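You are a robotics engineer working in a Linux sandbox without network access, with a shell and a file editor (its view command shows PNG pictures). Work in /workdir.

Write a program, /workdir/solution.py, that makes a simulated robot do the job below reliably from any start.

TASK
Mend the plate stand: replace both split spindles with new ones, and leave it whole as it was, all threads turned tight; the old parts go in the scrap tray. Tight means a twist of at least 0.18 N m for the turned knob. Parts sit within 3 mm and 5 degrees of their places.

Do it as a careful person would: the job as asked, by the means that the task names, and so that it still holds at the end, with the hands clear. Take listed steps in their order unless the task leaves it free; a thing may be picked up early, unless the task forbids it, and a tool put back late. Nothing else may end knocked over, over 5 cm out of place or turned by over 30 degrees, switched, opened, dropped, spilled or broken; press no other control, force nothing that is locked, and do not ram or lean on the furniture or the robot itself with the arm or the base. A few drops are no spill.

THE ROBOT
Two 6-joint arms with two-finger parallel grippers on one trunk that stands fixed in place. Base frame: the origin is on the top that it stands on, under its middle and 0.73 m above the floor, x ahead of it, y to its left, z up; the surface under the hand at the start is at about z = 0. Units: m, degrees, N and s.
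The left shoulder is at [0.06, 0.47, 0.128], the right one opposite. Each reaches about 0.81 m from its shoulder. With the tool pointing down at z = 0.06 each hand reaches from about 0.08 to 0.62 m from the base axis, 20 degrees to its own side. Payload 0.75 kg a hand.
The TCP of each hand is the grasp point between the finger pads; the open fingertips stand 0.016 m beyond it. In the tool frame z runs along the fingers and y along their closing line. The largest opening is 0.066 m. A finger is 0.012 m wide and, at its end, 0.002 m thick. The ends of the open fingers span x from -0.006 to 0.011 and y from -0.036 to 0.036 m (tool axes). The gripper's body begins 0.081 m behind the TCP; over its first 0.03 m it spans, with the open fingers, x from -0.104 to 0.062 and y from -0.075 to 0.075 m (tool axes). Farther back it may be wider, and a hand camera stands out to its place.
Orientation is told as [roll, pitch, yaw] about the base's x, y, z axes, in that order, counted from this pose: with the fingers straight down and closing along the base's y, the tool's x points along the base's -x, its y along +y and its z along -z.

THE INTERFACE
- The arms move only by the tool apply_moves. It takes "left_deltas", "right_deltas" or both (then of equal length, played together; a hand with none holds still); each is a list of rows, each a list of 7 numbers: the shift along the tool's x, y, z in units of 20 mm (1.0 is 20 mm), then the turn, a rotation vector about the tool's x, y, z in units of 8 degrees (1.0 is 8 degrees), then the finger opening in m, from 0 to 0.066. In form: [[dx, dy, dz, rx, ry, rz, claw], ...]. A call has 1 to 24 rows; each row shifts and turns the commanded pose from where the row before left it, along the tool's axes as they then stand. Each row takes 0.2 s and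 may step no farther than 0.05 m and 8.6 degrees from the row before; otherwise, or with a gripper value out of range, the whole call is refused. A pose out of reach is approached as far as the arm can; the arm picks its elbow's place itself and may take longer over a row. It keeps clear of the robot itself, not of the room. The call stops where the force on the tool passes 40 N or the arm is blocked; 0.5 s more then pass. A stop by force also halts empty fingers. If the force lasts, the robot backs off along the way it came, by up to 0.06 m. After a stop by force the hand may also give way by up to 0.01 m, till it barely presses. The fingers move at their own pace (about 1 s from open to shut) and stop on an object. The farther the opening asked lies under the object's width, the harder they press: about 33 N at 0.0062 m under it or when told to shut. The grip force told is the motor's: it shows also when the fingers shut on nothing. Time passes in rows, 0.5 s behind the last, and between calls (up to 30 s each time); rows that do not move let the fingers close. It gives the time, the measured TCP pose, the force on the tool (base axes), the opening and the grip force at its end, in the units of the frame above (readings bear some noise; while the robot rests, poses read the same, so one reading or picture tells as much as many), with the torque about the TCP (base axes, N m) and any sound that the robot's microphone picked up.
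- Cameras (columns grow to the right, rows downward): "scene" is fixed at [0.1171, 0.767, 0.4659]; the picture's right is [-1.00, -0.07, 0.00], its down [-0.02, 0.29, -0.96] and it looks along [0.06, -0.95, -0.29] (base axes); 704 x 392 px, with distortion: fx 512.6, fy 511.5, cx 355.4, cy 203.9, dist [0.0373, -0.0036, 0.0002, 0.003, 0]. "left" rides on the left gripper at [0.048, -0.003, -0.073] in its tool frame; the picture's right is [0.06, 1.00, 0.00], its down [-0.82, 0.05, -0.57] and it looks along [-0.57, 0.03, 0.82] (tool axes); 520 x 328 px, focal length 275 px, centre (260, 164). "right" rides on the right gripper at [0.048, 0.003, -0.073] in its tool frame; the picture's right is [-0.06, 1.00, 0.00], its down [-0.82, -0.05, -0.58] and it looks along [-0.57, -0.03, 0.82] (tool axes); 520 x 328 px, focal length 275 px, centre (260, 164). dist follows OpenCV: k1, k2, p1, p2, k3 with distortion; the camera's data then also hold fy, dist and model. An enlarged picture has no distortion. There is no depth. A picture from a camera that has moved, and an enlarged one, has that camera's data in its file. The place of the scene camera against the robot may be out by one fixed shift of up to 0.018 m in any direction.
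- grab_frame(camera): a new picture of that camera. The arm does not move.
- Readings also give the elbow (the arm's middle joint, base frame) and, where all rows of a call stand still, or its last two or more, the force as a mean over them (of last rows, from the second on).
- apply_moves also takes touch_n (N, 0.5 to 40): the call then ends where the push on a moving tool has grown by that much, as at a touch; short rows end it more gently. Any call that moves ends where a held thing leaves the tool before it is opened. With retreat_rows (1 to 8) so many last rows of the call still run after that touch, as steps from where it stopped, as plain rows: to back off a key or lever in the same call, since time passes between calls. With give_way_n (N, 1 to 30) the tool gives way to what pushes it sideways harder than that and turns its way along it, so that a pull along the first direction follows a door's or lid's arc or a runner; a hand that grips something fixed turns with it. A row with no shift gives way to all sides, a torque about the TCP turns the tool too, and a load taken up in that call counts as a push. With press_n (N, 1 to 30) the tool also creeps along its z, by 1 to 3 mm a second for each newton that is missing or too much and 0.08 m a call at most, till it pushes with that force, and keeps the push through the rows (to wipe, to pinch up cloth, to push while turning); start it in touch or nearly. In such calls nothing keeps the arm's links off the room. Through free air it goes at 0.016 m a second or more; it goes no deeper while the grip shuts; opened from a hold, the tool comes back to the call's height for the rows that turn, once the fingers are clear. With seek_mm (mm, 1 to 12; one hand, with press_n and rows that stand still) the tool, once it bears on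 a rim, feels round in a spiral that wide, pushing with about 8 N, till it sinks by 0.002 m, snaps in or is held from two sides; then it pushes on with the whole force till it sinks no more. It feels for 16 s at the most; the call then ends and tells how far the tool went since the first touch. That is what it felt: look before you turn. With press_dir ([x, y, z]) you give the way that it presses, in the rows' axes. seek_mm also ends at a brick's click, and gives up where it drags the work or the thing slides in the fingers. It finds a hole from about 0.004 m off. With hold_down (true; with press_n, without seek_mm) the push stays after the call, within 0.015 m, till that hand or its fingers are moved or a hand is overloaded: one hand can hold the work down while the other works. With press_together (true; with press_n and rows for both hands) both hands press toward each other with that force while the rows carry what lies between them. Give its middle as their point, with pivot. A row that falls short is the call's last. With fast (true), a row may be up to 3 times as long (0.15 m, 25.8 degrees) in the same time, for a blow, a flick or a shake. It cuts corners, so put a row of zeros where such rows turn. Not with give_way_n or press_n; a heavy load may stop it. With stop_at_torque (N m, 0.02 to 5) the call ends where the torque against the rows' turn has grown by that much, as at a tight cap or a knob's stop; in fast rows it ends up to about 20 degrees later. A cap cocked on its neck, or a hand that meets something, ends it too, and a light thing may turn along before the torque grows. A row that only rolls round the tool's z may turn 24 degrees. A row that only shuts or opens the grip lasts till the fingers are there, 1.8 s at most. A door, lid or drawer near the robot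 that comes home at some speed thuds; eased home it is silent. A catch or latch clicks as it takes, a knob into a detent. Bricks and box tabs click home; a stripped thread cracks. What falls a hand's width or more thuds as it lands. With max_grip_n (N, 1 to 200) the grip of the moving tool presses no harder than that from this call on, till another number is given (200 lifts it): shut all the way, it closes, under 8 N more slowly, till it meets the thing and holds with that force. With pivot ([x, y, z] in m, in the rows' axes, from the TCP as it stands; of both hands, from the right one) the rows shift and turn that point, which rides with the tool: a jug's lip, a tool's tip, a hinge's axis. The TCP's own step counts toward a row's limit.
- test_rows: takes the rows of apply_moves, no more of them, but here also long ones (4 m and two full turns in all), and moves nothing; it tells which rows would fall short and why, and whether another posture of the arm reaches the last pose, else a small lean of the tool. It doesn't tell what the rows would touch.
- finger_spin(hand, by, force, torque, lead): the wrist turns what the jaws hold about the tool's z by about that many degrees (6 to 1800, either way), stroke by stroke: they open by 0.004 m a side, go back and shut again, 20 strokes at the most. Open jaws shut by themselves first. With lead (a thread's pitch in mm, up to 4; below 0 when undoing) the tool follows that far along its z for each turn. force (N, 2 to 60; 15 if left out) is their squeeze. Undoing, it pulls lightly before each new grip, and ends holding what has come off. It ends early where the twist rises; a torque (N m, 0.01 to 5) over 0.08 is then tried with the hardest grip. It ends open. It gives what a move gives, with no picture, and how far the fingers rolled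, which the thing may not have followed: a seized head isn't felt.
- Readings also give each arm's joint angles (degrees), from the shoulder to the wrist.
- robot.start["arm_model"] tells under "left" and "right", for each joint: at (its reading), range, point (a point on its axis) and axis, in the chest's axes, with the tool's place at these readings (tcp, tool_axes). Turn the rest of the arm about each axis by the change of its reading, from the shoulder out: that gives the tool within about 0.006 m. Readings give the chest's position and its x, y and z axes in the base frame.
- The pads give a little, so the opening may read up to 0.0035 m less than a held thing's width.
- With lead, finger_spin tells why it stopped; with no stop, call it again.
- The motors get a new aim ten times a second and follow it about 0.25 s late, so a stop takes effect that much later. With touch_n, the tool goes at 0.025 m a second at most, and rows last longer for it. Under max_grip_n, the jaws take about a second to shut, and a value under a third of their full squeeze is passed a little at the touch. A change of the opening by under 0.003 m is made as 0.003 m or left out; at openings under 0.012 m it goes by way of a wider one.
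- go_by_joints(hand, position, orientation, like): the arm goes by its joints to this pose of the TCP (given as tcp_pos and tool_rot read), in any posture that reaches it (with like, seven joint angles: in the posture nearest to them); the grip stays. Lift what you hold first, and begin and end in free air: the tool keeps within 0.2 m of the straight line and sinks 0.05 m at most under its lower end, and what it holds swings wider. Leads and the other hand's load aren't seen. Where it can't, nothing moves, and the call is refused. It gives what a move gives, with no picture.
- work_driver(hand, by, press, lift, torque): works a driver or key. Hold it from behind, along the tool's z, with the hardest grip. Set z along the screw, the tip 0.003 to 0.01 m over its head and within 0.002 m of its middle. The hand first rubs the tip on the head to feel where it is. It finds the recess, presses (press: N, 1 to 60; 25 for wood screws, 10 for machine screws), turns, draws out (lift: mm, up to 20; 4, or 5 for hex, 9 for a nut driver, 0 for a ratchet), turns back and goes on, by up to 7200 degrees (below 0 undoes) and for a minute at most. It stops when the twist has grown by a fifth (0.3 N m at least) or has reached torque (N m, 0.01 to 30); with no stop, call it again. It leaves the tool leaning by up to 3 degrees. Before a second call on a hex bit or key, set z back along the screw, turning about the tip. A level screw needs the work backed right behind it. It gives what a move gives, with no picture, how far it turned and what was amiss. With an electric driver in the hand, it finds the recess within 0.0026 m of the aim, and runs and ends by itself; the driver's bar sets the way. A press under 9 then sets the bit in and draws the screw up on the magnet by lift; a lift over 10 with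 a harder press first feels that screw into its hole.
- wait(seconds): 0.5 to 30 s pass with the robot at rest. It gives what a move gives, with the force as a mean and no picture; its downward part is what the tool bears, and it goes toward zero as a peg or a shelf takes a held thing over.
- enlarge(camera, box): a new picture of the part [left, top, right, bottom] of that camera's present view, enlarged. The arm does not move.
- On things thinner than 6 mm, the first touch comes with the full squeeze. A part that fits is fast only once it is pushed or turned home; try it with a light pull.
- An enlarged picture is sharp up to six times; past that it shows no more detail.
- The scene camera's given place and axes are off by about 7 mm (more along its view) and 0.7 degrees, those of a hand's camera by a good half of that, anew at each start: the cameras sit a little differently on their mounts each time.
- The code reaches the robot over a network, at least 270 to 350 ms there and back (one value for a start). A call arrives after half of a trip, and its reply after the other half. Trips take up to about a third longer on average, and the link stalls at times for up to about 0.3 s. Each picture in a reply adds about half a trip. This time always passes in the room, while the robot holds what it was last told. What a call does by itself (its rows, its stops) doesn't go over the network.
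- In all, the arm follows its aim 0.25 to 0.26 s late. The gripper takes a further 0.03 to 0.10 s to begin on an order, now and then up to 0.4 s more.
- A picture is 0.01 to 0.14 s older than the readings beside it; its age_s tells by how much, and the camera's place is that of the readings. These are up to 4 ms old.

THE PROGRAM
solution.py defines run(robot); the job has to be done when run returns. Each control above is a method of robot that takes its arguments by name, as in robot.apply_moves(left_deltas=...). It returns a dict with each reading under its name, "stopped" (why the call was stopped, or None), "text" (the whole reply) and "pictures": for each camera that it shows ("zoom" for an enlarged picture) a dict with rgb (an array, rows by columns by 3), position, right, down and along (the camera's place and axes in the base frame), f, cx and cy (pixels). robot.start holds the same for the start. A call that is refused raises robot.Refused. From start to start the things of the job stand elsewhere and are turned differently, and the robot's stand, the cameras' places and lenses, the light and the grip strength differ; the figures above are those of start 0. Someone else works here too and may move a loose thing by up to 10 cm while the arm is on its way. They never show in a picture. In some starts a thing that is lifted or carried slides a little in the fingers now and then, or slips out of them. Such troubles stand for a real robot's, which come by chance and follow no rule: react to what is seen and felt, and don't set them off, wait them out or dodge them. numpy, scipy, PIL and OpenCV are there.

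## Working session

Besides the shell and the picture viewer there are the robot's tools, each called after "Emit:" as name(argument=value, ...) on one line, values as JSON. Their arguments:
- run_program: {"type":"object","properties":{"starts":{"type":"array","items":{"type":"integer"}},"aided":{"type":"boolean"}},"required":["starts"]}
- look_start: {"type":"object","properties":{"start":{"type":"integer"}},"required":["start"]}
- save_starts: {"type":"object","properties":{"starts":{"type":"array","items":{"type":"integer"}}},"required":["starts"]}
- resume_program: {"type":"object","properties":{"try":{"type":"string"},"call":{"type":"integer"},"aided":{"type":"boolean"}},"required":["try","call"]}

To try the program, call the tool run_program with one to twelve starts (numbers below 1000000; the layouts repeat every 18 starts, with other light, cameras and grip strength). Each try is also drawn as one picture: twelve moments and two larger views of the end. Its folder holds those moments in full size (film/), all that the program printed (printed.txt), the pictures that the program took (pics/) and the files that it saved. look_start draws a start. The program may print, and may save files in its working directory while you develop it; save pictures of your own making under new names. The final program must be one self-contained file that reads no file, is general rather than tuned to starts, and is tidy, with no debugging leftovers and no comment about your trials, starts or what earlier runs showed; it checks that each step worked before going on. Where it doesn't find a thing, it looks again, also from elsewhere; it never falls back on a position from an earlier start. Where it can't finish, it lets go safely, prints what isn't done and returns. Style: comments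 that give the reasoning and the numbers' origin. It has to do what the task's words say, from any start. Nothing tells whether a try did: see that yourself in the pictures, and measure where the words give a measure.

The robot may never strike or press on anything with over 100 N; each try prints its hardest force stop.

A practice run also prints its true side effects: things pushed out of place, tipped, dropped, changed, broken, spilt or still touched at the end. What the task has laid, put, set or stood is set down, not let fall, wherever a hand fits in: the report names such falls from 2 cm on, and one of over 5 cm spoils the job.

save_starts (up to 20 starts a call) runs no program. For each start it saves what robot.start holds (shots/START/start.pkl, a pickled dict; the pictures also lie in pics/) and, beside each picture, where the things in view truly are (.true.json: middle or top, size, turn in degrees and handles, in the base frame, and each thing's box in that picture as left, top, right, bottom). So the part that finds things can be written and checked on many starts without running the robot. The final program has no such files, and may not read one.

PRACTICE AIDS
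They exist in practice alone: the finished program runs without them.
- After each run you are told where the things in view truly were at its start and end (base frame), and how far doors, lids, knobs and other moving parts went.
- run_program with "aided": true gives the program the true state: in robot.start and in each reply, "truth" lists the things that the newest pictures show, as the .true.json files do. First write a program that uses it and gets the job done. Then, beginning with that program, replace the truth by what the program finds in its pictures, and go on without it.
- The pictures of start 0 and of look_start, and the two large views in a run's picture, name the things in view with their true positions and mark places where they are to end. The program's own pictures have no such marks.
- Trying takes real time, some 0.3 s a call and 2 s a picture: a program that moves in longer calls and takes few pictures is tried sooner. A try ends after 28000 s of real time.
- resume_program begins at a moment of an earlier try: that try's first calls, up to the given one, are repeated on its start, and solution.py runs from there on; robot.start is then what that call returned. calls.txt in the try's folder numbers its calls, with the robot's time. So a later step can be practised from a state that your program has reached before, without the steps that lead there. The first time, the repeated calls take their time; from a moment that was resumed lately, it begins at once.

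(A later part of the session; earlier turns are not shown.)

View /tmp/sc0.png

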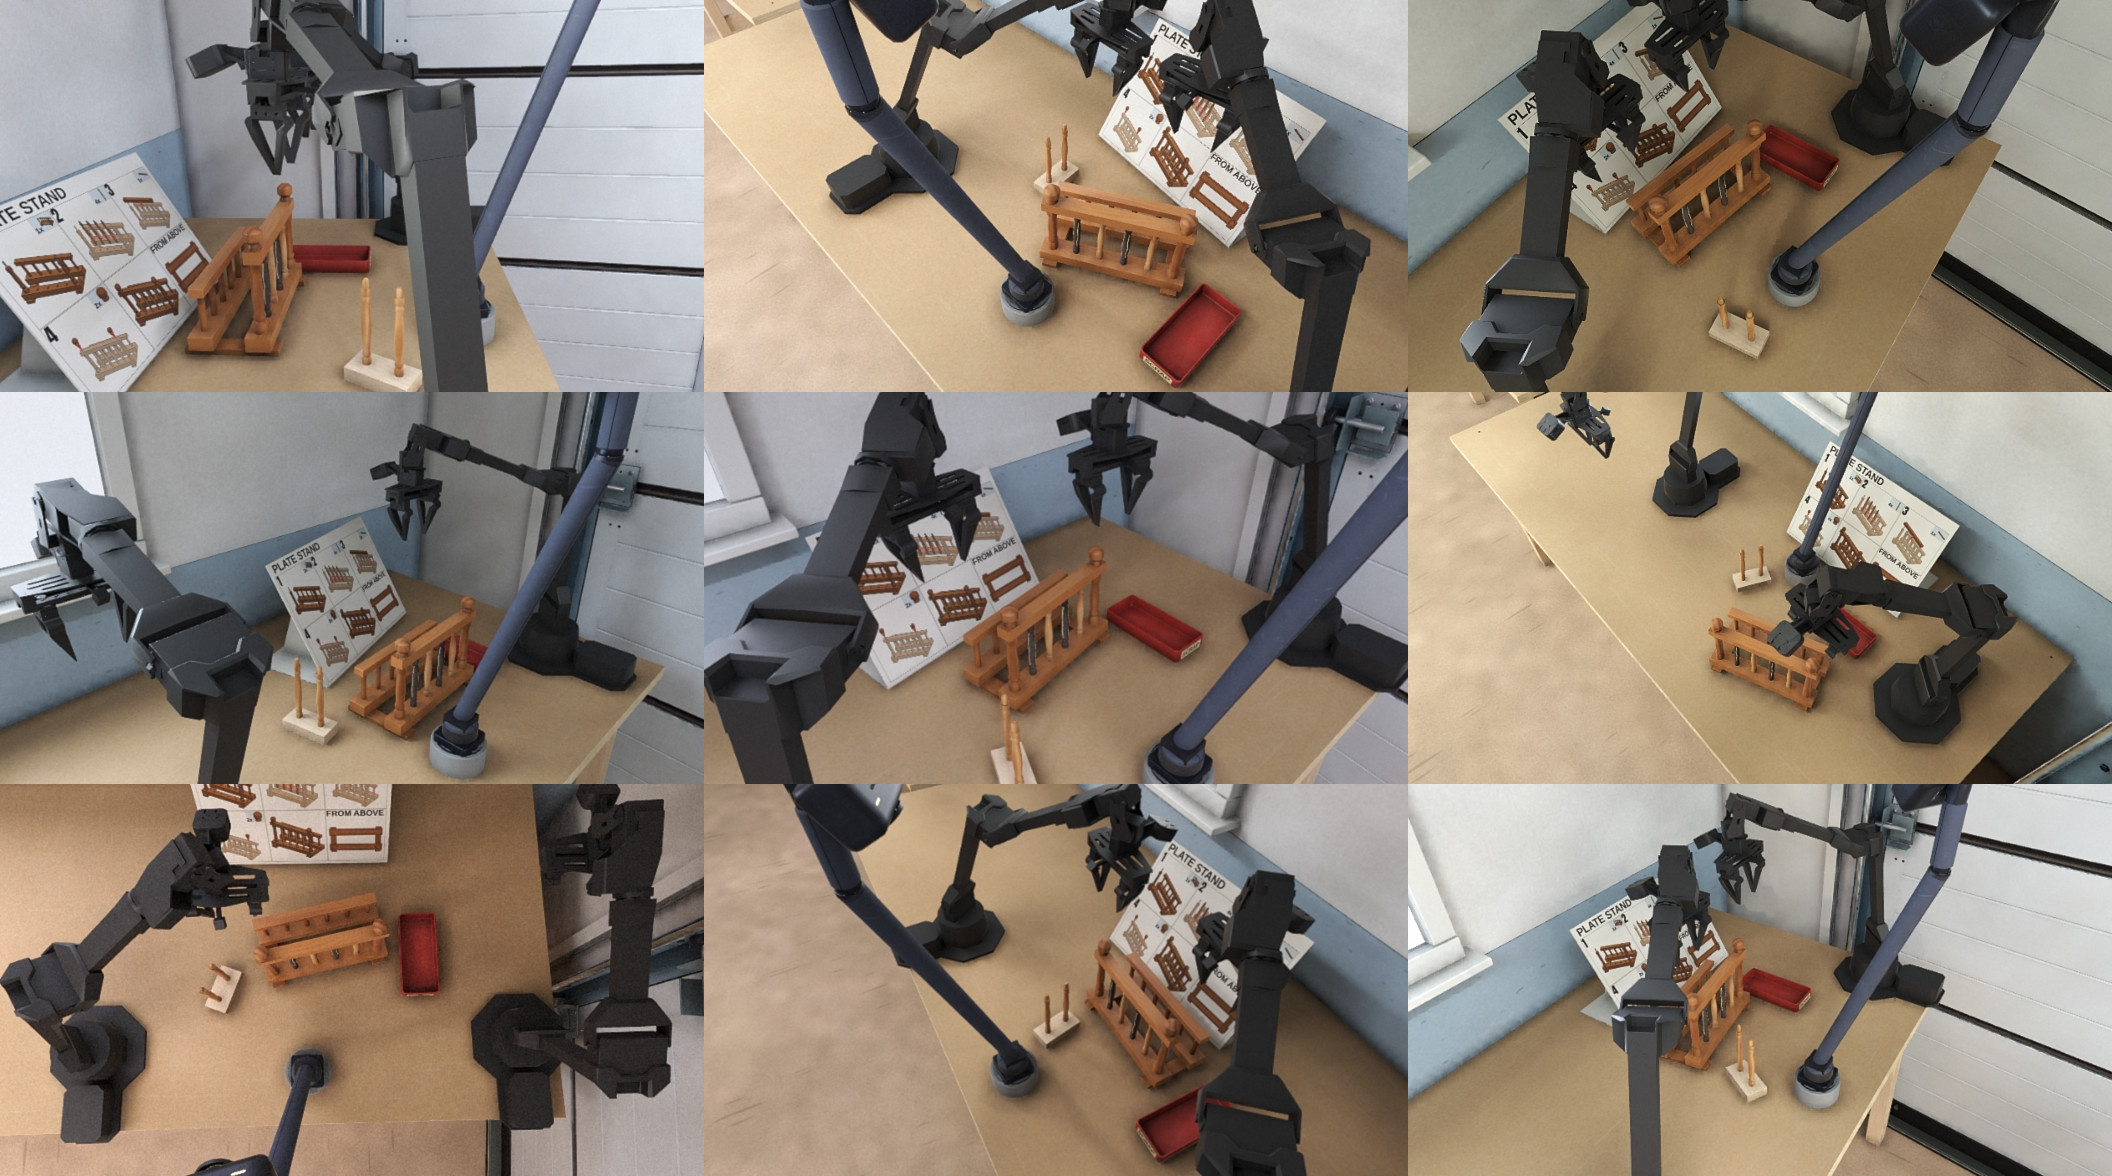

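View /tmp/sc1.png

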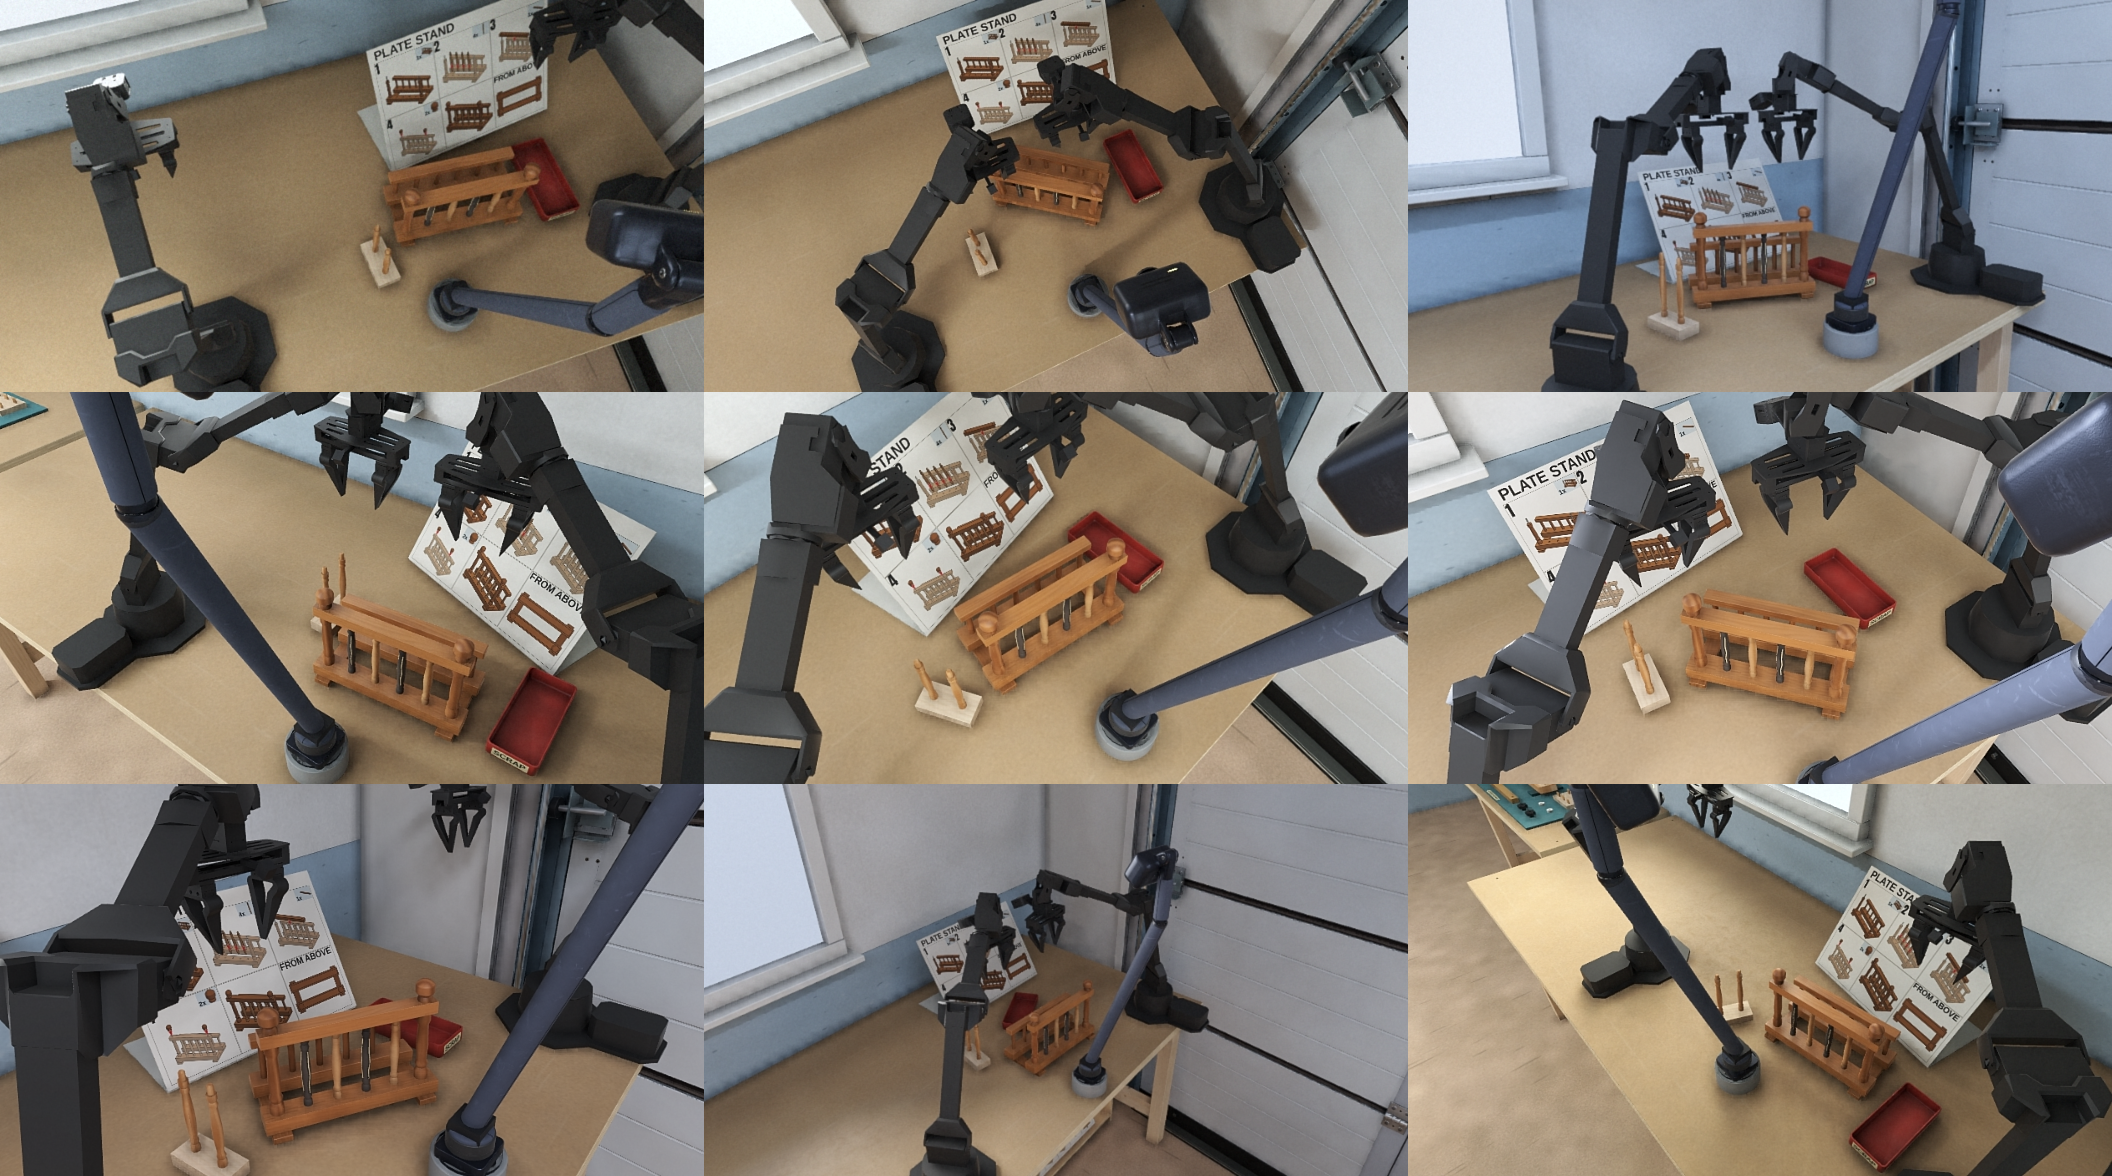

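```bash
cd /workdir; cat > /tmp/tab.py <<'E'
import json,pickle,sys
import numpy as np
for i in range(18):
    T={}
    for c in ['scene','left','right']:
        for t in json.load(open(f'shots/{i}/pics/000_{c}.true.json'))['things']:
            T[(t['name'],tuple(t.get('centre',t.get('top'))))]=t
    d=pickle.load(open(f'shots/{i}/start.pkl','rb'))
    print('---',i,d['left_tcp_pos'],d['left_tool_rot'],d['right_tcp_pos'],d['right_tool_rot'],d['pictures']['scene']['position'],d['pictures']['scene']['f'],d['chest position'])
    for k in sorted(T):
        t=T[k]
        if k[0] in('turned knob','top rail') or 'top' in t: continue
        print('   ',k,t['size'],t['yaw'])
E
python3 /tmp/tab.py
```

```text
--- 0 [0.2604, 0.1274, 0.3276] [1.0, 0.6, -0.2] [0.2625, -0.1203, 0.3279] [-0.9, 0.6, 0.3] [0.1171 0.767  0.4659] 512.6 [0.0, -0.0001, 0.1281]
    ('plate stand', (0.367, -0.047, 0.094)) [0.28, 0.15, 0.188] -90.0
    ('plate stand leaflet', (0.577, 0.017, 0.133)) [0.42, 0.193, 0.265] -93.0
    ('scrap tray', (0.26, -0.255, 0.015)) [0.085, 0.19, 0.03] -90.0
    ('spindle', (0.107, 0.15, 0.082)) [0.013, 0.013, 0.148] -118.0
    ('spindle', (0.153, 0.126, 0.082)) [0.013, 0.013, 0.148] -18.0
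    ('spindle', (0.322, -0.118, 0.096)) [0.013, 0.013, 0.148] -90.0
    ('spindle', (0.322, -0.024, 0.096)) [0.013, 0.013, 0.148] -90.0
    ('spindle block', (0.13, 0.138, 0.011)) [0.05, 0.1, 0.022] -118.0
    ('split spindle', (0.322, -0.071, 0.096)) [0.013, 0.013, 0.148] -90.0
    ('split spindle', (0.322, 0.023, 0.096)) [0.013, 0.013, 0.148] -90.0
--- 1 [0.2769, 0.0861, 0.3273] [1.0, 0.6, -0.2] [0.2698, -0.1033, 0.3276] [-0.9, 0.6, 0.4] [-0.2727 -0.3723  0.8628] 504.3 [-0.0001, 0.0001, 0.1277]
    ('plate stand', (0.205, -0.039, 0.094)) [0.28, 0.15, 0.188] -61.0
    ('plate stand leaflet', (0.501, -0.002, 0.133)) [0.42, 0.193, 0.265] -98.0
    ('scrap tray', (0.16, -0.255, 0.015)) [0.085, 0.19, 0.03] -90.0
    ('spindle', (0.154, -0.04, 0.096)) [0.013, 0.013, 0.148] -61.0
    ('spindle', (0.2, -0.122, 0.096)) [0.013, 0.013, 0.148] -61.0
    ('spindle', (0.231, 0.182, 0.082)) [0.013, 0.013, 0.148] -87.0
    ('spindle', (0.283, 0.185, 0.082)) [0.013, 0.013, 0.148] 13.0
    ('spindle block', (0.257, 0.184, 0.011)) [0.05, 0.1, 0.022] -87.0
    ('split spindle', (0.131, 0.001, 0.096)) [0.013, 0.013, 0.148] -61.0
    ('split spindle', (0.177, -0.081, 0.096)) [0.013, 0.013, 0.148] -61.0
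--- 2 [0.268, 0.111, 0.3272] [1.0, 0.6, -0.2] [0.2698, -0.1021, 0.3275] [-1.0, 0.6, 0.4] [-0.1744  0.363   0.9091] 495.8 [-0.0001, -0.0001, 0.1279]
    ('plate stand', (0.256, -0.042, 0.094)) [0.28, 0.15, 0.188] -100.0
    ('plate stand leaflet', (0.485, -0.08, 0.133)) [0.42, 0.193, 0.265] -88.0
    ('scrap tray', (0.16, -0.255, 0.015)) [0.085, 0.19, 0.03] -90.0
    ('spindle', (0.001, 0.142, 0.082)) [0.013, 0.013, 0.148] -81.0
    ('spindle', (0.052, 0.149, 0.082)) [0.013, 0.013, 0.148] 19.0
    ('spindle', (0.2, -0.104, 0.096)) [0.013, 0.013, 0.148] -100.0
    ('spindle', (0.216, -0.011, 0.096)) [0.013, 0.013, 0.148] -100.0
    ('spindle block', (0.027, 0.145, 0.011)) [0.05, 0.1, 0.022] -81.0
    ('split spindle', (0.208, -0.057, 0.096)) [0.013, 0.013, 0.148] -100.0
    ('split spindle', (0.224, 0.035, 0.096)) [0.013, 0.013, 0.148] -100.0
--- 3 [0.3005, 0.4702, 0.3238] [0.0, 1.0, -0.2] [0.2881, -0.2065, 0.3283] [-0.9, 0.7, 0.2] [-0.3903  0.6868  0.6844] 537.4 [-0.0, 0.0001, 0.1279]
    ('plate stand', (0.179, -0.099, 0.094)) [0.28, 0.15, 0.188] -86.0
    ('plate stand leaflet', (0.478, -0.163, 0.133)) [0.42, 0.193, 0.265] -75.0
    ('scrap tray', (0.21, -0.305, 0.015)) [0.085, 0.19, 0.03] -90.0
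    ('spindle', (0.133, -0.079, 0.096)) [0.013, 0.013, 0.148] -86.0
    ('spindle', (0.139, -0.173, 0.096)) [0.013, 0.013, 0.148] -86.0
    ('spindle', (0.229, 0.129, 0.082)) [0.013, 0.013, 0.148] -77.0
    ('spindle', (0.279, 0.14, 0.082)) [0.013, 0.013, 0.148] 23.0
    ('split spindle', (0.129, -0.032, 0.096)) [0.013, 0.013, 0.148] -86.0
    ('split spindle', (0.136, -0.126, 0.096)) [0.013, 0.013, 0.148] -86.0
--- 4 [0.3078, 0.1753, 0.328] [0.9, 0.7, -0.2] [0.2642, -0.117, 0.3281] [-1.0, 0.5, 0.3] [-0.2523  0.4626  0.6929] 527.1 [0.0, -0.0, 0.128]
    ('plate stand', (0.358, -0.033, 0.094)) [0.28, 0.15, 0.188] -80.0
    ('plate stand leaflet', (0.599, 0.035, 0.133)) [0.42, 0.193, 0.265] -82.0
    ('scrap tray', (0.26, -0.255, 0.015)) [0.085, 0.19, 0.03] -90.0
    ('spindle', (0.142, 0.185, 0.082)) [0.013, 0.013, 0.148] -112.0
    ('spindle', (0.191, 0.165, 0.082)) [0.013, 0.013, 0.148] -12.0
    ('spindle', (0.309, -0.018, 0.096)) [0.013, 0.013, 0.148] -80.0
    ('spindle', (0.326, -0.11, 0.096)) [0.013, 0.013, 0.148] -80.0
    ('spindle block', (0.167, 0.175, 0.011)) [0.05, 0.1, 0.022] -112.0
    ('split spindle', (0.301, 0.029, 0.096)) [0.013, 0.013, 0.148] -80.0
    ('split spindle', (0.317, -0.064, 0.096)) [0.013, 0.013, 0.148] -80.0
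--- 5 [0.2874, 0.305, 0.3591] [0.7, 0.8, -0.1] [0.3002, -0.4704, 0.3241] [-0.1, 1.0, -0.4] [0.6985 0.5778 1.2483] 537.4 [0.0, -0.0002, 0.1281]
    ('plate stand', (0.266, 0.159, 0.094)) [0.28, 0.15, 0.188] 113.0
    ('scrap tray', (0.053, 0.198, 0.015)) [0.085, 0.19, 0.03] 4.0
    ('spindle', (0.103, -0.063, 0.082)) [0.013, 0.013, 0.148] 166.0
    ('spindle', (0.151, -0.084, 0.082)) [0.013, 0.013, 0.148] 66.0
    ('spindle', (0.28, 0.241, 0.096)) [0.013, 0.013, 0.148] 113.0
    ('spindle', (0.317, 0.155, 0.096)) [0.013, 0.013, 0.148] 113.0
    ('split spindle', (0.298, 0.198, 0.096)) [0.013, 0.013, 0.148] 113.0
    ('split spindle', (0.336, 0.112, 0.096)) [0.013, 0.013, 0.148] 113.0
--- 6 [0.2717, 0.1004, 0.327] [1.1, 0.6, -0.3] [0.3004, -0.4702, 0.3241] [0.0, 0.9, 0.2] [ 0.0095 -0.1121  1.099 ] 480.1 [-0.0001, 0.0, 0.1281]
    ('plate stand', (0.293, -0.034, 0.094)) [0.28, 0.15, 0.188] -78.0
    ('plate stand leaflet', (0.592, 0.015, 0.133)) [0.42, 0.193, 0.265] -91.0
    ('scrap tray', (0.26, -0.255, 0.015)) [0.085, 0.19, 0.03] -90.0
    ('spindle', (0.166, 0.201, 0.082)) [0.013, 0.013, 0.148] -111.0
    ('spindle', (0.215, 0.182, 0.082)) [0.013, 0.013, 0.148] -11.0
    ('spindle', (0.244, -0.02, 0.096)) [0.013, 0.013, 0.148] -78.0
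    ('spindle', (0.263, -0.112, 0.096)) [0.013, 0.013, 0.148] -78.0
    ('spindle block', (0.191, 0.192, 0.011)) [0.05, 0.1, 0.022] -111.0
    ('split spindle', (0.235, 0.026, 0.096)) [0.013, 0.013, 0.148] -78.0
    ('split spindle', (0.254, -0.066, 0.096)) [0.013, 0.013, 0.148] -78.0
--- 7 [0.2724, 0.0988, 0.3275] [1.0, 0.6, -0.3] [0.3027, -0.1831, 0.3284] [-0.9, 0.6, 0.2] [-0.1289 -0.4798  0.9   ] 465.6 [-0.0002, -0.0002, 0.1279]
    ('plate stand', (0.311, -0.025, 0.094)) [0.28, 0.15, 0.188] -89.0
    ('plate stand leaflet', (0.515, 0.064, 0.133)) [0.42, 0.193, 0.265] -86.0
    ('scrap tray', (0.26, -0.255, 0.015)) [0.085, 0.19, 0.03] -90.0
    ('spindle', (0.11, 0.06, 0.082)) [0.013, 0.013, 0.148] -79.0
    ('spindle', (0.161, 0.07, 0.082)) [0.013, 0.013, 0.148] 21.0
    ('spindle', (0.265, -0.002, 0.096)) [0.013, 0.013, 0.148] -89.0
    ('spindle', (0.267, -0.096, 0.096)) [0.013, 0.013, 0.148] -89.0
    ('spindle block', (0.136, 0.065, 0.011)) [0.05, 0.1, 0.022] -79.0
    ('split spindle', (0.265, 0.045, 0.096)) [0.013, 0.013, 0.148] -89.0
    ('split spindle', (0.266, -0.049, 0.096)) [0.013, 0.013, 0.148] -89.0
--- 8 [0.2751, 0.0903, 0.3272] [1.0, 0.6, -0.2] [0.3057, -0.1783, 0.3282] [-0.7, 0.7, 0.4] [-0.3095  0.7516  0.9083] 537.4 [-0.0001, -0.0001, 0.1279]
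    ('plate stand', (0.338, -0.038, 0.094)) [0.28, 0.15, 0.188] -81.0
    ('plate stand leaflet', (0.563, -0.13, 0.133)) [0.42, 0.193, 0.265] -89.0
    ('scrap tray', (0.26, -0.255, 0.015)) [0.085, 0.19, 0.03] -90.0
    ('spindle', (0.122, 0.076, 0.082)) [0.013, 0.013, 0.148] -118.0
    ('spindle', (0.168, 0.052, 0.082)) [0.013, 0.013, 0.148] -18.0
    ('spindle', (0.29, -0.022, 0.096)) [0.013, 0.013, 0.148] -81.0
    ('spindle', (0.304, -0.114, 0.096)) [0.013, 0.013, 0.148] -81.0
    ('spindle block', (0.145, 0.064, 0.011)) [0.05, 0.1, 0.022] -118.0
    ('split spindle', (0.282, 0.025, 0.096)) [0.013, 0.013, 0.148] -81.0
    ('split spindle', (0.297, -0.068, 0.096)) [0.013, 0.013, 0.148] -81.0
--- 9 [0.3001, 0.4699, 0.3248] [0.0, 0.9, -0.2] [0.3154, -0.2757, 0.3283] [-0.8, 0.9, 0.0] [-0.2044  0.2565  1.1056] 537.4 [-0.0, 0.0, 0.128]
    ('plate stand', (0.219, -0.086, 0.094)) [0.28, 0.15, 0.188] -95.0
    ('plate stand leaflet', (0.454, -0.186, 0.133)) [0.42, 0.193, 0.265] -83.0
    ('scrap tray', (0.21, -0.305, 0.015)) [0.085, 0.19, 0.03] -90.0
    ('spindle', (0.109, 0.107, 0.082)) [0.013, 0.013, 0.148] -85.0
    ('spindle', (0.161, 0.112, 0.082)) [0.013, 0.013, 0.148] 15.0
    ('spindle', (0.168, -0.153, 0.096)) [0.013, 0.013, 0.148] -95.0
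    ('spindle', (0.176, -0.059, 0.096)) [0.013, 0.013, 0.148] -95.0
    ('split spindle', (0.172, -0.106, 0.096)) [0.013, 0.013, 0.148] -95.0
    ('split spindle', (0.179, -0.012, 0.096)) [0.013, 0.013, 0.148] -95.0
--- 10 [0.2622, 0.1241, 0.3275] [1.0, 0.6, -0.2] [0.2773, -0.08, 0.327] [-1.0, 0.6, 0.4] [-0.1381  0.1521  1.3442] 537.4 [-0.0, 0.0001, 0.1281]
    ('plate stand', (0.295, -0.037, 0.094)) [0.28, 0.15, 0.188] -127.0
    ('plate stand leaflet', (0.599, -0.12, 0.133)) [0.42, 0.193, 0.265] -93.0
    ('scrap tray', (0.26, -0.255, 0.015)) [0.085, 0.19, 0.03] -90.0
    ('spindle', (0.18, 0.198, 0.082)) [0.013, 0.013, 0.148] -93.0
    ('spindle', (0.216, -0.065, 0.096)) [0.013, 0.013, 0.148] -127.0
    ('spindle', (0.232, 0.195, 0.082)) [0.013, 0.013, 0.148] 7.0
    ('spindle', (0.273, 0.009, 0.096)) [0.013, 0.013, 0.148] -127.0
    ('spindle block', (0.206, 0.196, 0.011)) [0.05, 0.1, 0.022] -93.0
    ('split spindle', (0.245, -0.028, 0.096)) [0.013, 0.013, 0.148] -127.0
    ('split spindle', (0.302, 0.047, 0.096)) [0.013, 0.013, 0.148] -127.0
--- 11 [0.2693, 0.1062, 0.3275] [1.0, 0.6, -0.3] [0.2705, -0.1013, 0.3277] [-1.0, 0.6, 0.3] [-0.6036  0.7395  0.4639] 537.4 [0.0, 0.0002, 0.1281]
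    ('plate stand', (0.337, -0.037, 0.094)) [0.28, 0.15, 0.188] -118.0
    ('plate stand leaflet', (0.605, -0.136, 0.133)) [0.42, 0.193, 0.265] -89.0
    ('scrap tray', (0.26, -0.255, 0.015)) [0.085, 0.19, 0.03] -90.0
    ('spindle', (0.254, 0.205, 0.082)) [0.013, 0.013, 0.148] -82.0
    ('spindle', (0.264, -0.079, 0.096)) [0.013, 0.013, 0.148] -118.0
    ('spindle', (0.306, 0.213, 0.082)) [0.013, 0.013, 0.148] 18.0
    ('spindle', (0.308, 0.004, 0.096)) [0.013, 0.013, 0.148] -118.0
    ('spindle block', (0.28, 0.209, 0.011)) [0.05, 0.1, 0.022] -82.0
    ('split spindle', (0.286, -0.037, 0.096)) [0.013, 0.013, 0.148] -118.0
    ('split spindle', (0.329, 0.046, 0.096)) [0.013, 0.013, 0.148] -118.0
--- 12 [0.2705, 0.1038, 0.3274] [1.1, 0.6, -0.2] [0.2684, -0.1059, 0.3272] [-1.0, 0.6, 0.3] [-0.3228 -0.3244  0.7875] 537.4 [-0.0001, 0.0, 0.1279]
    ('plate stand', (0.209, -0.023, 0.094)) [0.28, 0.15, 0.188] -84.0
    ('plate stand leaflet', (0.54, -0.088, 0.133)) [0.42, 0.193, 0.265] -111.0
    ('scrap tray', (0.26, -0.255, 0.015)) [0.085, 0.19, 0.03] -90.0
    ('spindle', (0.161, -0.005, 0.096)) [0.013, 0.013, 0.148] -84.0
    ('spindle', (0.172, -0.098, 0.096)) [0.013, 0.013, 0.148] -84.0
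    ('spindle', (0.247, 0.166, 0.082)) [0.013, 0.013, 0.148] -91.0
    ('spindle', (0.299, 0.165, 0.082)) [0.013, 0.013, 0.148] 9.0
    ('spindle block', (0.273, 0.166, 0.011)) [0.05, 0.1, 0.022] -91.0
    ('split spindle', (0.156, 0.042, 0.096)) [0.013, 0.013, 0.148] -84.0
    ('split spindle', (0.166, -0.051, 0.096)) [0.013, 0.013, 0.148] -84.0
--- 13 [0.3093, 0.1736, 0.328] [0.9, 0.7, -0.2] [0.2759, -0.0848, 0.3269] [-1.0, 0.7, 0.4] [-0.1507  0.301   0.8706] 537.4 [-0.0, -0.0, 0.1281]
    ('plate stand', (0.24, -0.037, 0.094)) [0.28, 0.15, 0.188] -99.0
    ('plate stand leaflet', (0.51, -0.055, 0.133)) [0.42, 0.193, 0.265] -77.0
    ('scrap tray', (0.26, -0.255, 0.015)) [0.085, 0.19, 0.03] -90.0
    ('spindle', (0.185, -0.1, 0.096)) [0.013, 0.013, 0.148] -99.0
    ('spindle', (0.2, -0.007, 0.096)) [0.013, 0.013, 0.148] -99.0
    ('spindle', (0.212, 0.169, 0.082)) [0.013, 0.013, 0.148] -62.0
    ('spindle', (0.258, 0.193, 0.082)) [0.013, 0.013, 0.148] 38.0
    ('spindle block', (0.235, 0.181, 0.011)) [0.05, 0.1, 0.022] -62.0
    ('split spindle', (0.192, -0.054, 0.096)) [0.013, 0.013, 0.148] -99.0
    ('split spindle', (0.207, 0.039, 0.096)) [0.013, 0.013, 0.148] -99.0
--- 14 [0.2815, 0.0772, 0.3271] [-0.5, -0.3, -0.2] [0.2561, -0.1337, 0.3276] [-1.0, 0.6, 0.3] [-0.191   0.2604  0.8277] 537.4 [0.0001, 0.0, 0.128]
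    ('plate stand', (0.246, -0.075, 0.094)) [0.28, 0.15, 0.188] -139.0
    ('plate stand leaflet', (0.633, 0.001, 0.133)) [0.42, 0.193, 0.265] -81.0
    ('scrap tray', (0.31, -0.305, 0.015)) [0.085, 0.19, 0.03] -90.0
    ('spindle', (0.163, -0.087, 0.096)) [0.013, 0.013, 0.148] -139.0
    ('spindle', (0.234, -0.025, 0.096)) [0.013, 0.013, 0.148] -139.0
    ('spindle', (0.313, 0.133, 0.082)) [0.013, 0.013, 0.148] -97.0
    ('spindle', (0.365, 0.127, 0.082)) [0.013, 0.013, 0.148] 3.0
    ('spindle block', (0.339, 0.13, 0.011)) [0.05, 0.1, 0.022] -97.0
    ('split spindle', (0.199, -0.056, 0.096)) [0.013, 0.013, 0.148] -139.0
    ('split spindle', (0.27, 0.005, 0.096)) [0.013, 0.013, 0.148] -139.0
--- 15 [0.2664, 0.1139, 0.3274] [1.0, 0.7, -0.4] [0.3006, -0.4694, 0.3242] [-0.1, 0.9, 0.4] [-0.2224  0.5206  0.5743] 537.4 [0.0, 0.0001, 0.1282]
    ('plate stand', (0.242, -0.032, 0.094)) [0.28, 0.15, 0.188] -121.0
    ('plate stand leaflet', (0.53, -0.078, 0.133)) [0.42, 0.193, 0.265] -99.0
    ('scrap tray', (0.26, -0.255, 0.015)) [0.085, 0.19, 0.03] -90.0
    ('spindle', (0.168, -0.07, 0.096)) [0.013, 0.013, 0.148] -121.0
    ('spindle', (0.215, 0.011, 0.096)) [0.013, 0.013, 0.148] -121.0
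    ('spindle', (0.257, 0.2, 0.082)) [0.013, 0.013, 0.148] -85.0
    ('spindle', (0.309, 0.205, 0.082)) [0.013, 0.013, 0.148] 15.0
    ('spindle block', (0.283, 0.203, 0.011)) [0.05, 0.1, 0.022] -85.0
    ('split spindle', (0.192, -0.03, 0.096)) [0.013, 0.013, 0.148] -121.0
    ('split spindle', (0.239, 0.051, 0.096)) [0.013, 0.013, 0.148] -121.0
--- 16 [0.278, 0.0807, 0.327] [0.9, 0.5, -0.3] [0.2606, -0.1259, 0.3275] [-1.0, 0.6, 0.3] [-0.6366  0.9737  1.0843] 537.4 [-0.0002, 0.0001, 0.1281]
    ('plate stand', (0.203, -0.075, 0.094)) [0.28, 0.15, 0.188] -93.0
    ('plate stand leaflet', (0.615, -0.174, 0.133)) [0.42, 0.193, 0.265] -90.0
    ('scrap tray', (0.388, -0.143, 0.015)) [0.085, 0.19, 0.03] 28.0
    ('spindle', (0.154, -0.143, 0.096)) [0.013, 0.013, 0.148] -93.0
    ('spindle', (0.159, -0.049, 0.096)) [0.013, 0.013, 0.148] -93.0
    ('spindle', (0.316, 0.129, 0.082)) [0.013, 0.013, 0.148] -101.0
    ('spindle', (0.367, 0.119, 0.082)) [0.013, 0.013, 0.148] -1.0
    ('spindle block', (0.342, 0.124, 0.011)) [0.05, 0.1, 0.022] -101.0
    ('split spindle', (0.156, -0.096, 0.096)) [0.013, 0.013, 0.148] -93.0
    ('split spindle', (0.162, -0.002, 0.096)) [0.013, 0.013, 0.148] -93.0
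--- 17 [0.3, 0.4693, 0.3238] [0.1, 1.0, 0.1] [0.2724, -0.2266, 0.3289] [-0.8, 0.7, 0.2] [-0.3325 -0.4687  0.844 ] 439.1 [-0.0, -0.0002, 0.128]
    ('plate stand', (0.209, -0.077, 0.094)) [0.28, 0.15, 0.188] -82.0
    ('plate stand leaflet', (0.463, -0.072, 0.133)) [0.42, 0.193, 0.265] -99.0
    ('scrap tray', (0.16, -0.305, 0.015)) [0.085, 0.19, 0.03] -90.0
    ('spindle', (0.071, 0.157, 0.082)) [0.013, 0.013, 0.148] -113.0
    ('spindle', (0.119, 0.137, 0.082)) [0.013, 0.013, 0.148] -13.0
    ('spindle', (0.161, -0.06, 0.096)) [0.013, 0.013, 0.148] -82.0
    ('spindle', (0.175, -0.153, 0.096)) [0.013, 0.013, 0.148] -82.0
    ('split spindle', (0.155, -0.013, 0.096)) [0.013, 0.013, 0.148] -82.0
    ('split spindle', (0.168, -0.106, 0.096)) [0.013, 0.013, 0.148] -82.0
```

```bash
cd /workdir; python3 -c "
from PIL import Image
W=Image.new('RGB',(520*4,328*4))
for k,i in enumerate([0,1,2,3,4,5,14,16]):
    W.paste(Image.open(f'shots/{i}/pics/000_left.png'),((k%2)*1040+520,(k//2)*328))
    W.paste(Image.open(f'shots/{i}/pics/000_right.png'),((k%2)*1040,(k//2)*328))
W.save(f'/tmp/h.png')
Image.open('shots/5/pics/000_scene.png').resize((1408,784),Image.LANCZOS).save('/tmp/s5.png')
"; python3 -c "
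import numpy,scipy,cv2,PIL
print(numpy.__version__,scipy.__version__,cv2.__version__,PIL.__version__)"; python3 -c "import matplotlib; print(matplotlib.__version__)"; which gcc g++ cc; python3 -c "import numba"; python3 -c "import torch"; python3 -c "import sklearn"
```

```text
2.3.5 1.16.1 4.12.0 12.3.0Traceback (most recent call last):
  File "<string>", line 1, in <module>
    import matplotlib; print(matplotlib.__version__)
    ^^^^^^^^^^^^^^^^^
ModuleNotFoundError: No module named 'matplotlib'
which: no gcc in (/usr/local/sbin:/usr/local/bin:/usr/sbin:/usr/bin:/sbin:/bin)
which: no g++ in (/usr/local/sbin:/usr/local/bin:/usr/sbin:/usr/bin:/sbin:/bin)
which: no cc in (/usr/local/sbin:/usr/local/bin:/usr/sbin:/usr/bin:/sbin:/bin)
Traceback (most recent call last):
  File "<string>", line 1, in <module>
    import numba
ModuleNotFoundError: No module named 'numba'
Traceback (most recent call last):
  File "<string>", line 1, in <module>
    import torch
ModuleNotFoundError: No module named 'torch'
Traceback (most recent call last):
  File "<string>", line 1, in <module>
    import sklearn
ModuleNotFoundError: No module named 'sklearn'
```

View /tmp/h.png

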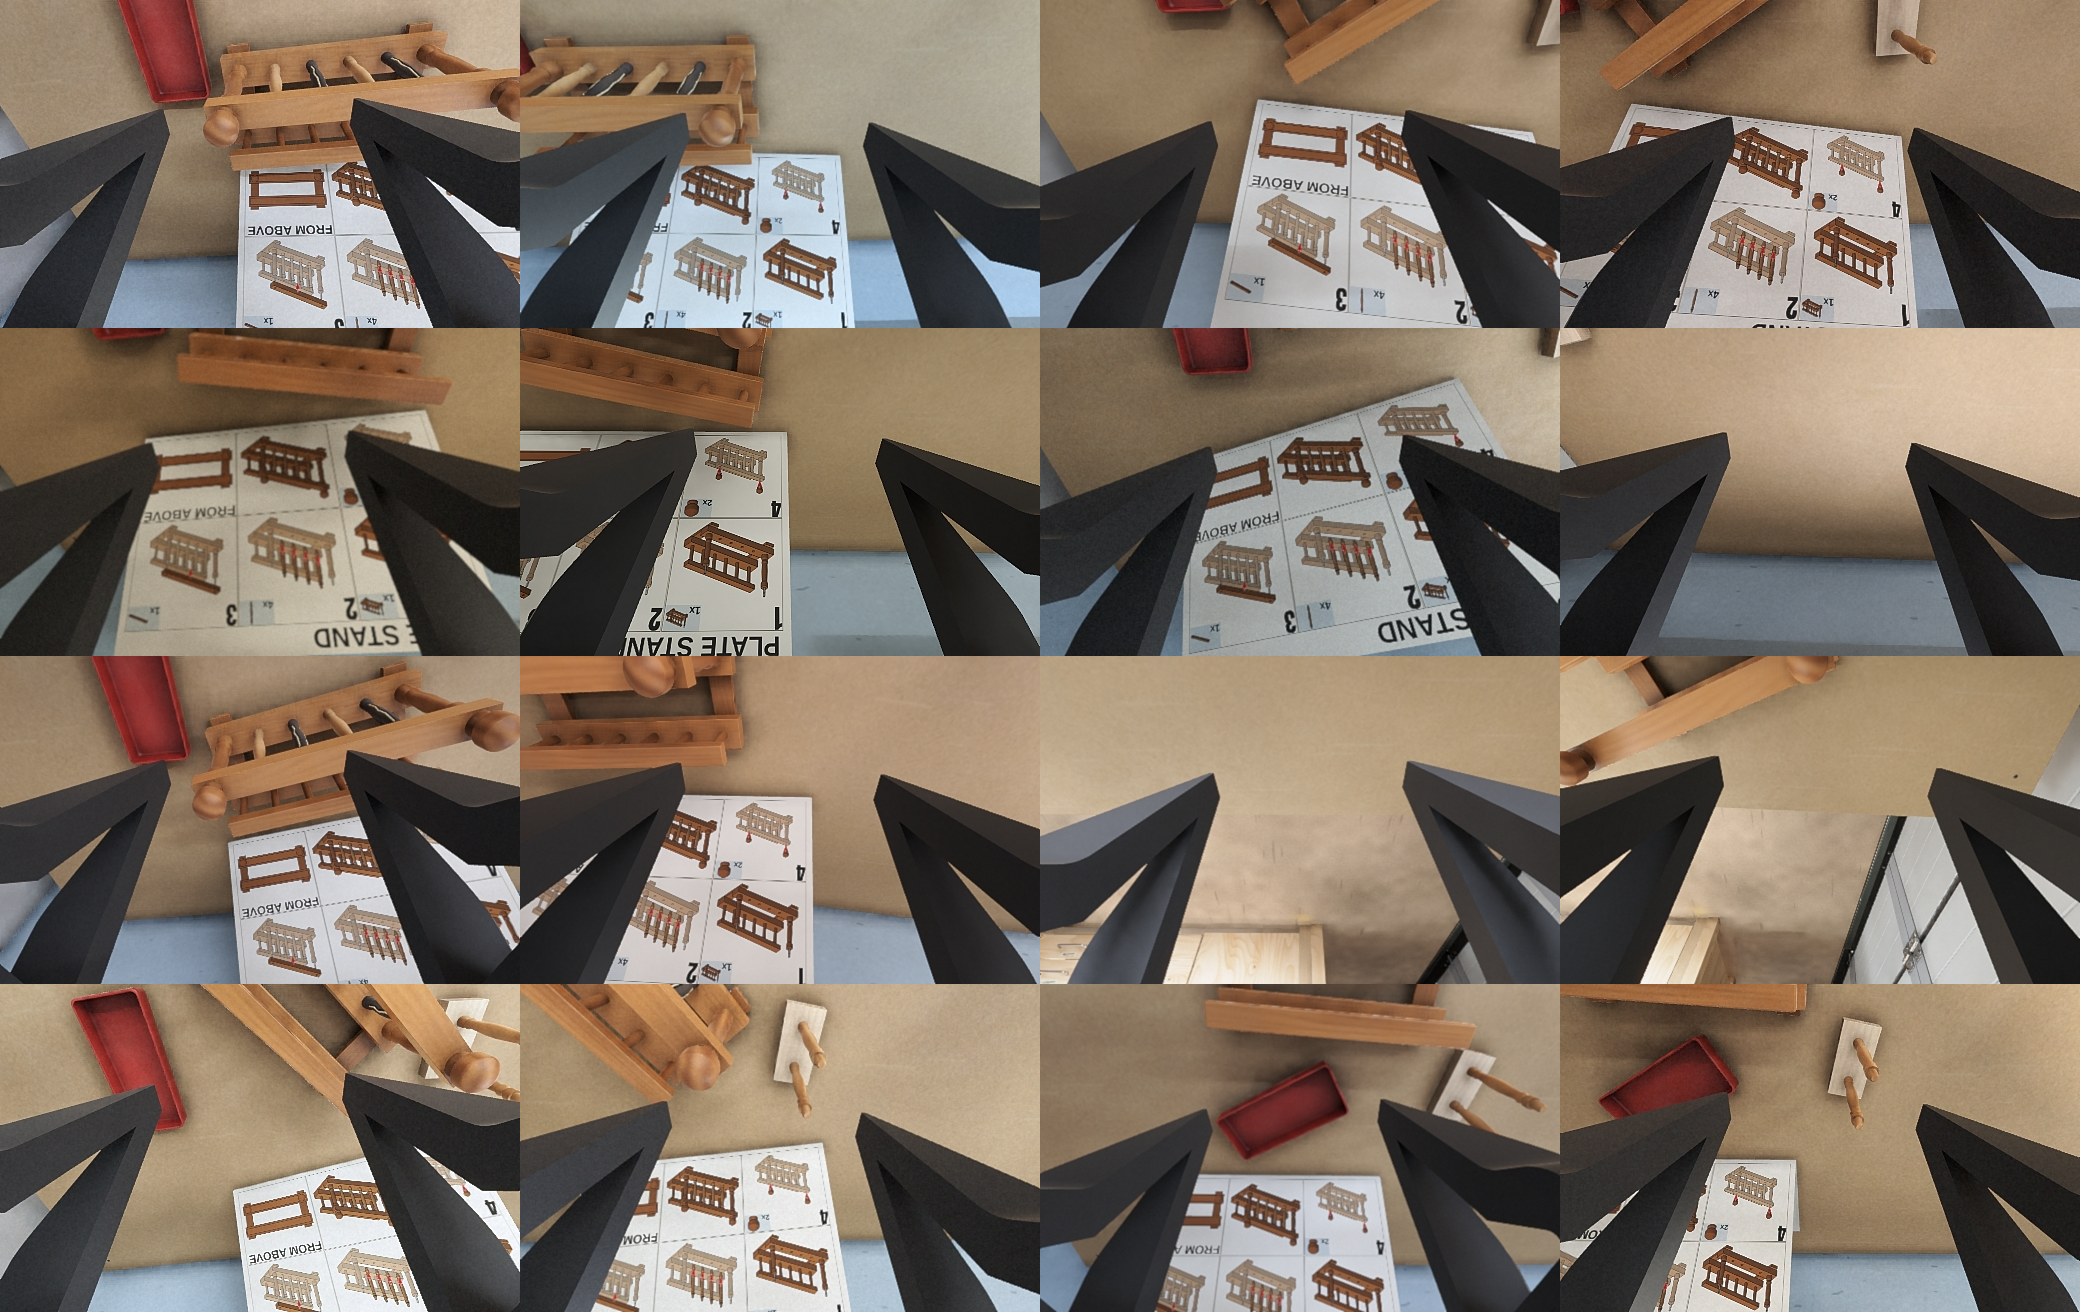

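View /tmp/s5.png

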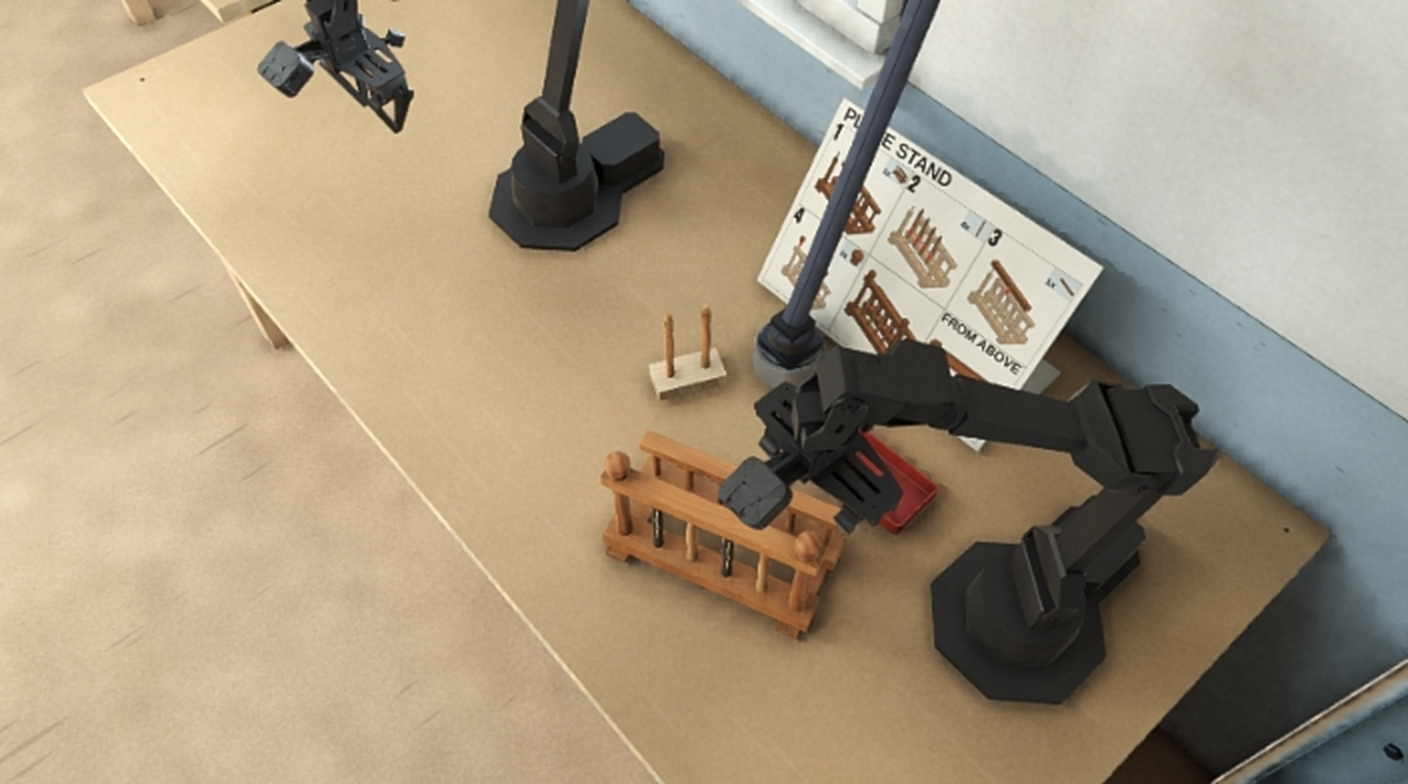

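```bash
cd /workdir; cat > solution.py <<'E'
import numpy as np, pickle, os, time
from scipy.spatial.transform import Rotation as Rot
R0=np.diag([-1.,1,-1])
def rpy2R(r): return Rot.from_euler('xyz',r,degrees=True).as_matrix()@R0
def rows_to(p0,Ra,p1,Rb,g,step=0.04,ang=8.0):
    rv=Rot.from_matrix(Ra.T@Rb).as_rotvec()
    n=max(1,int(np.ceil(max(np.linalg.norm(p1-p0)/step,np.degrees(np.linalg.norm(rv))/ang))))
    rows=[];R=Ra.copy()
    for i in range(n):
        d=R.T@(p1-p0)/n
        rows.append([*(d/0.02),*(np.degrees(rv)/n/8),g]); R=R@Rot.from_rotvec(rv/n).as_matrix()
    return [[float(x) for x in r] for r in rows]
def run(robot):
    print(os.getcwd(), os.listdir('.'), [m for m in dir(robot) if not m.startswith('_')])
    s=robot.start
    print(s.get('truth'))
    log=[]
    cmd={h:(np.array(s[h+'_tcp_pos']),rpy2R(s[h+'_tool_rot'])) for h in('left','right')}
    def go(h,p,rpy,g=0.066):
        R=rpy2R(rpy);p=np.array(p,float)
        rows=rows_to(*cmd[h],p,R,g)
        t=time.time()
        for i in range(0,len(rows),24):
            r=robot.apply_moves(**{h+'_deltas':rows[i:i+24]})
        cmd[h]=(p,R)
        print('GO',h,p,rpy,'->',r[h+'_tcp_pos'],r[h+'_tool_rot'],r[h+'_ft_force'],r['stopped'],list(r['pictures']),r['time_s'],round(time.time()-t,2))
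        log.append(r);return r
    r=go('left',[0.26,0.127,0.33],[0,0,0]); print(r['text']); print(r.keys())
    r=go('left',[0.26,0.127,0.33],[0,0,0])
    r=go('left',[0.26,0.127,0.33],[0,0,0])
    t=time.time(); r=robot.enlarge(camera='scene',box=[0,140,220,392]); print(r['text'],time.time()-t,{k:(v.shape if k=='rgb' else v) for k,v in r['pictures']['zoom'].items()})
    r=robot.enlarge(camera='scene',box=[330,270,440,392]); print({k:(v.shape if k=='rgb' else v) for k,v in r['pictures']['zoom'].items()})
    r=robot.enlarge(camera='scene',box=[180,170,320,360])
    r=robot.enlarge(camera='left',box=[130,150,340,328]); print({k:(v.shape if k=='rgb' else v) for k,v in r['pictures']['zoom'].items()})
    t=time.time(); r=robot.grab_frame(camera='left'); print(r['text'],time.time()-t)
    go('right',[0.25,-0.30,0.33],[0,0,0])
    go('left',[0.28,0.0,0.33],[0,0,0])
    robot.enlarge(camera='left',box=[150,130,370,328])
    go('left',[0.22,0.0,0.33],[0,0,0])
    go('left',[0.20,-0.04,0.27],[0,-15,0])
    go('left',[0.20,-0.04,0.27],[0,20,0])
    robot.enlarge(camera='left',box=[160,60,360,200])
    go('left',[0.16,0.05,0.33],[0,35,0])
    go('left',[0.16,0.20,0.35],[0,35,0])
    go('left',[0.13,0.14,0.25],[0,0,90])
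    go('left',[0.13,0.14,0.25],[0,0,0])
    go('left',[0.13,0.14,0.25],[0,0,-90])
    pickle.dump(log,open('log.pkl','wb'))
E
```

```text
(no output)
```

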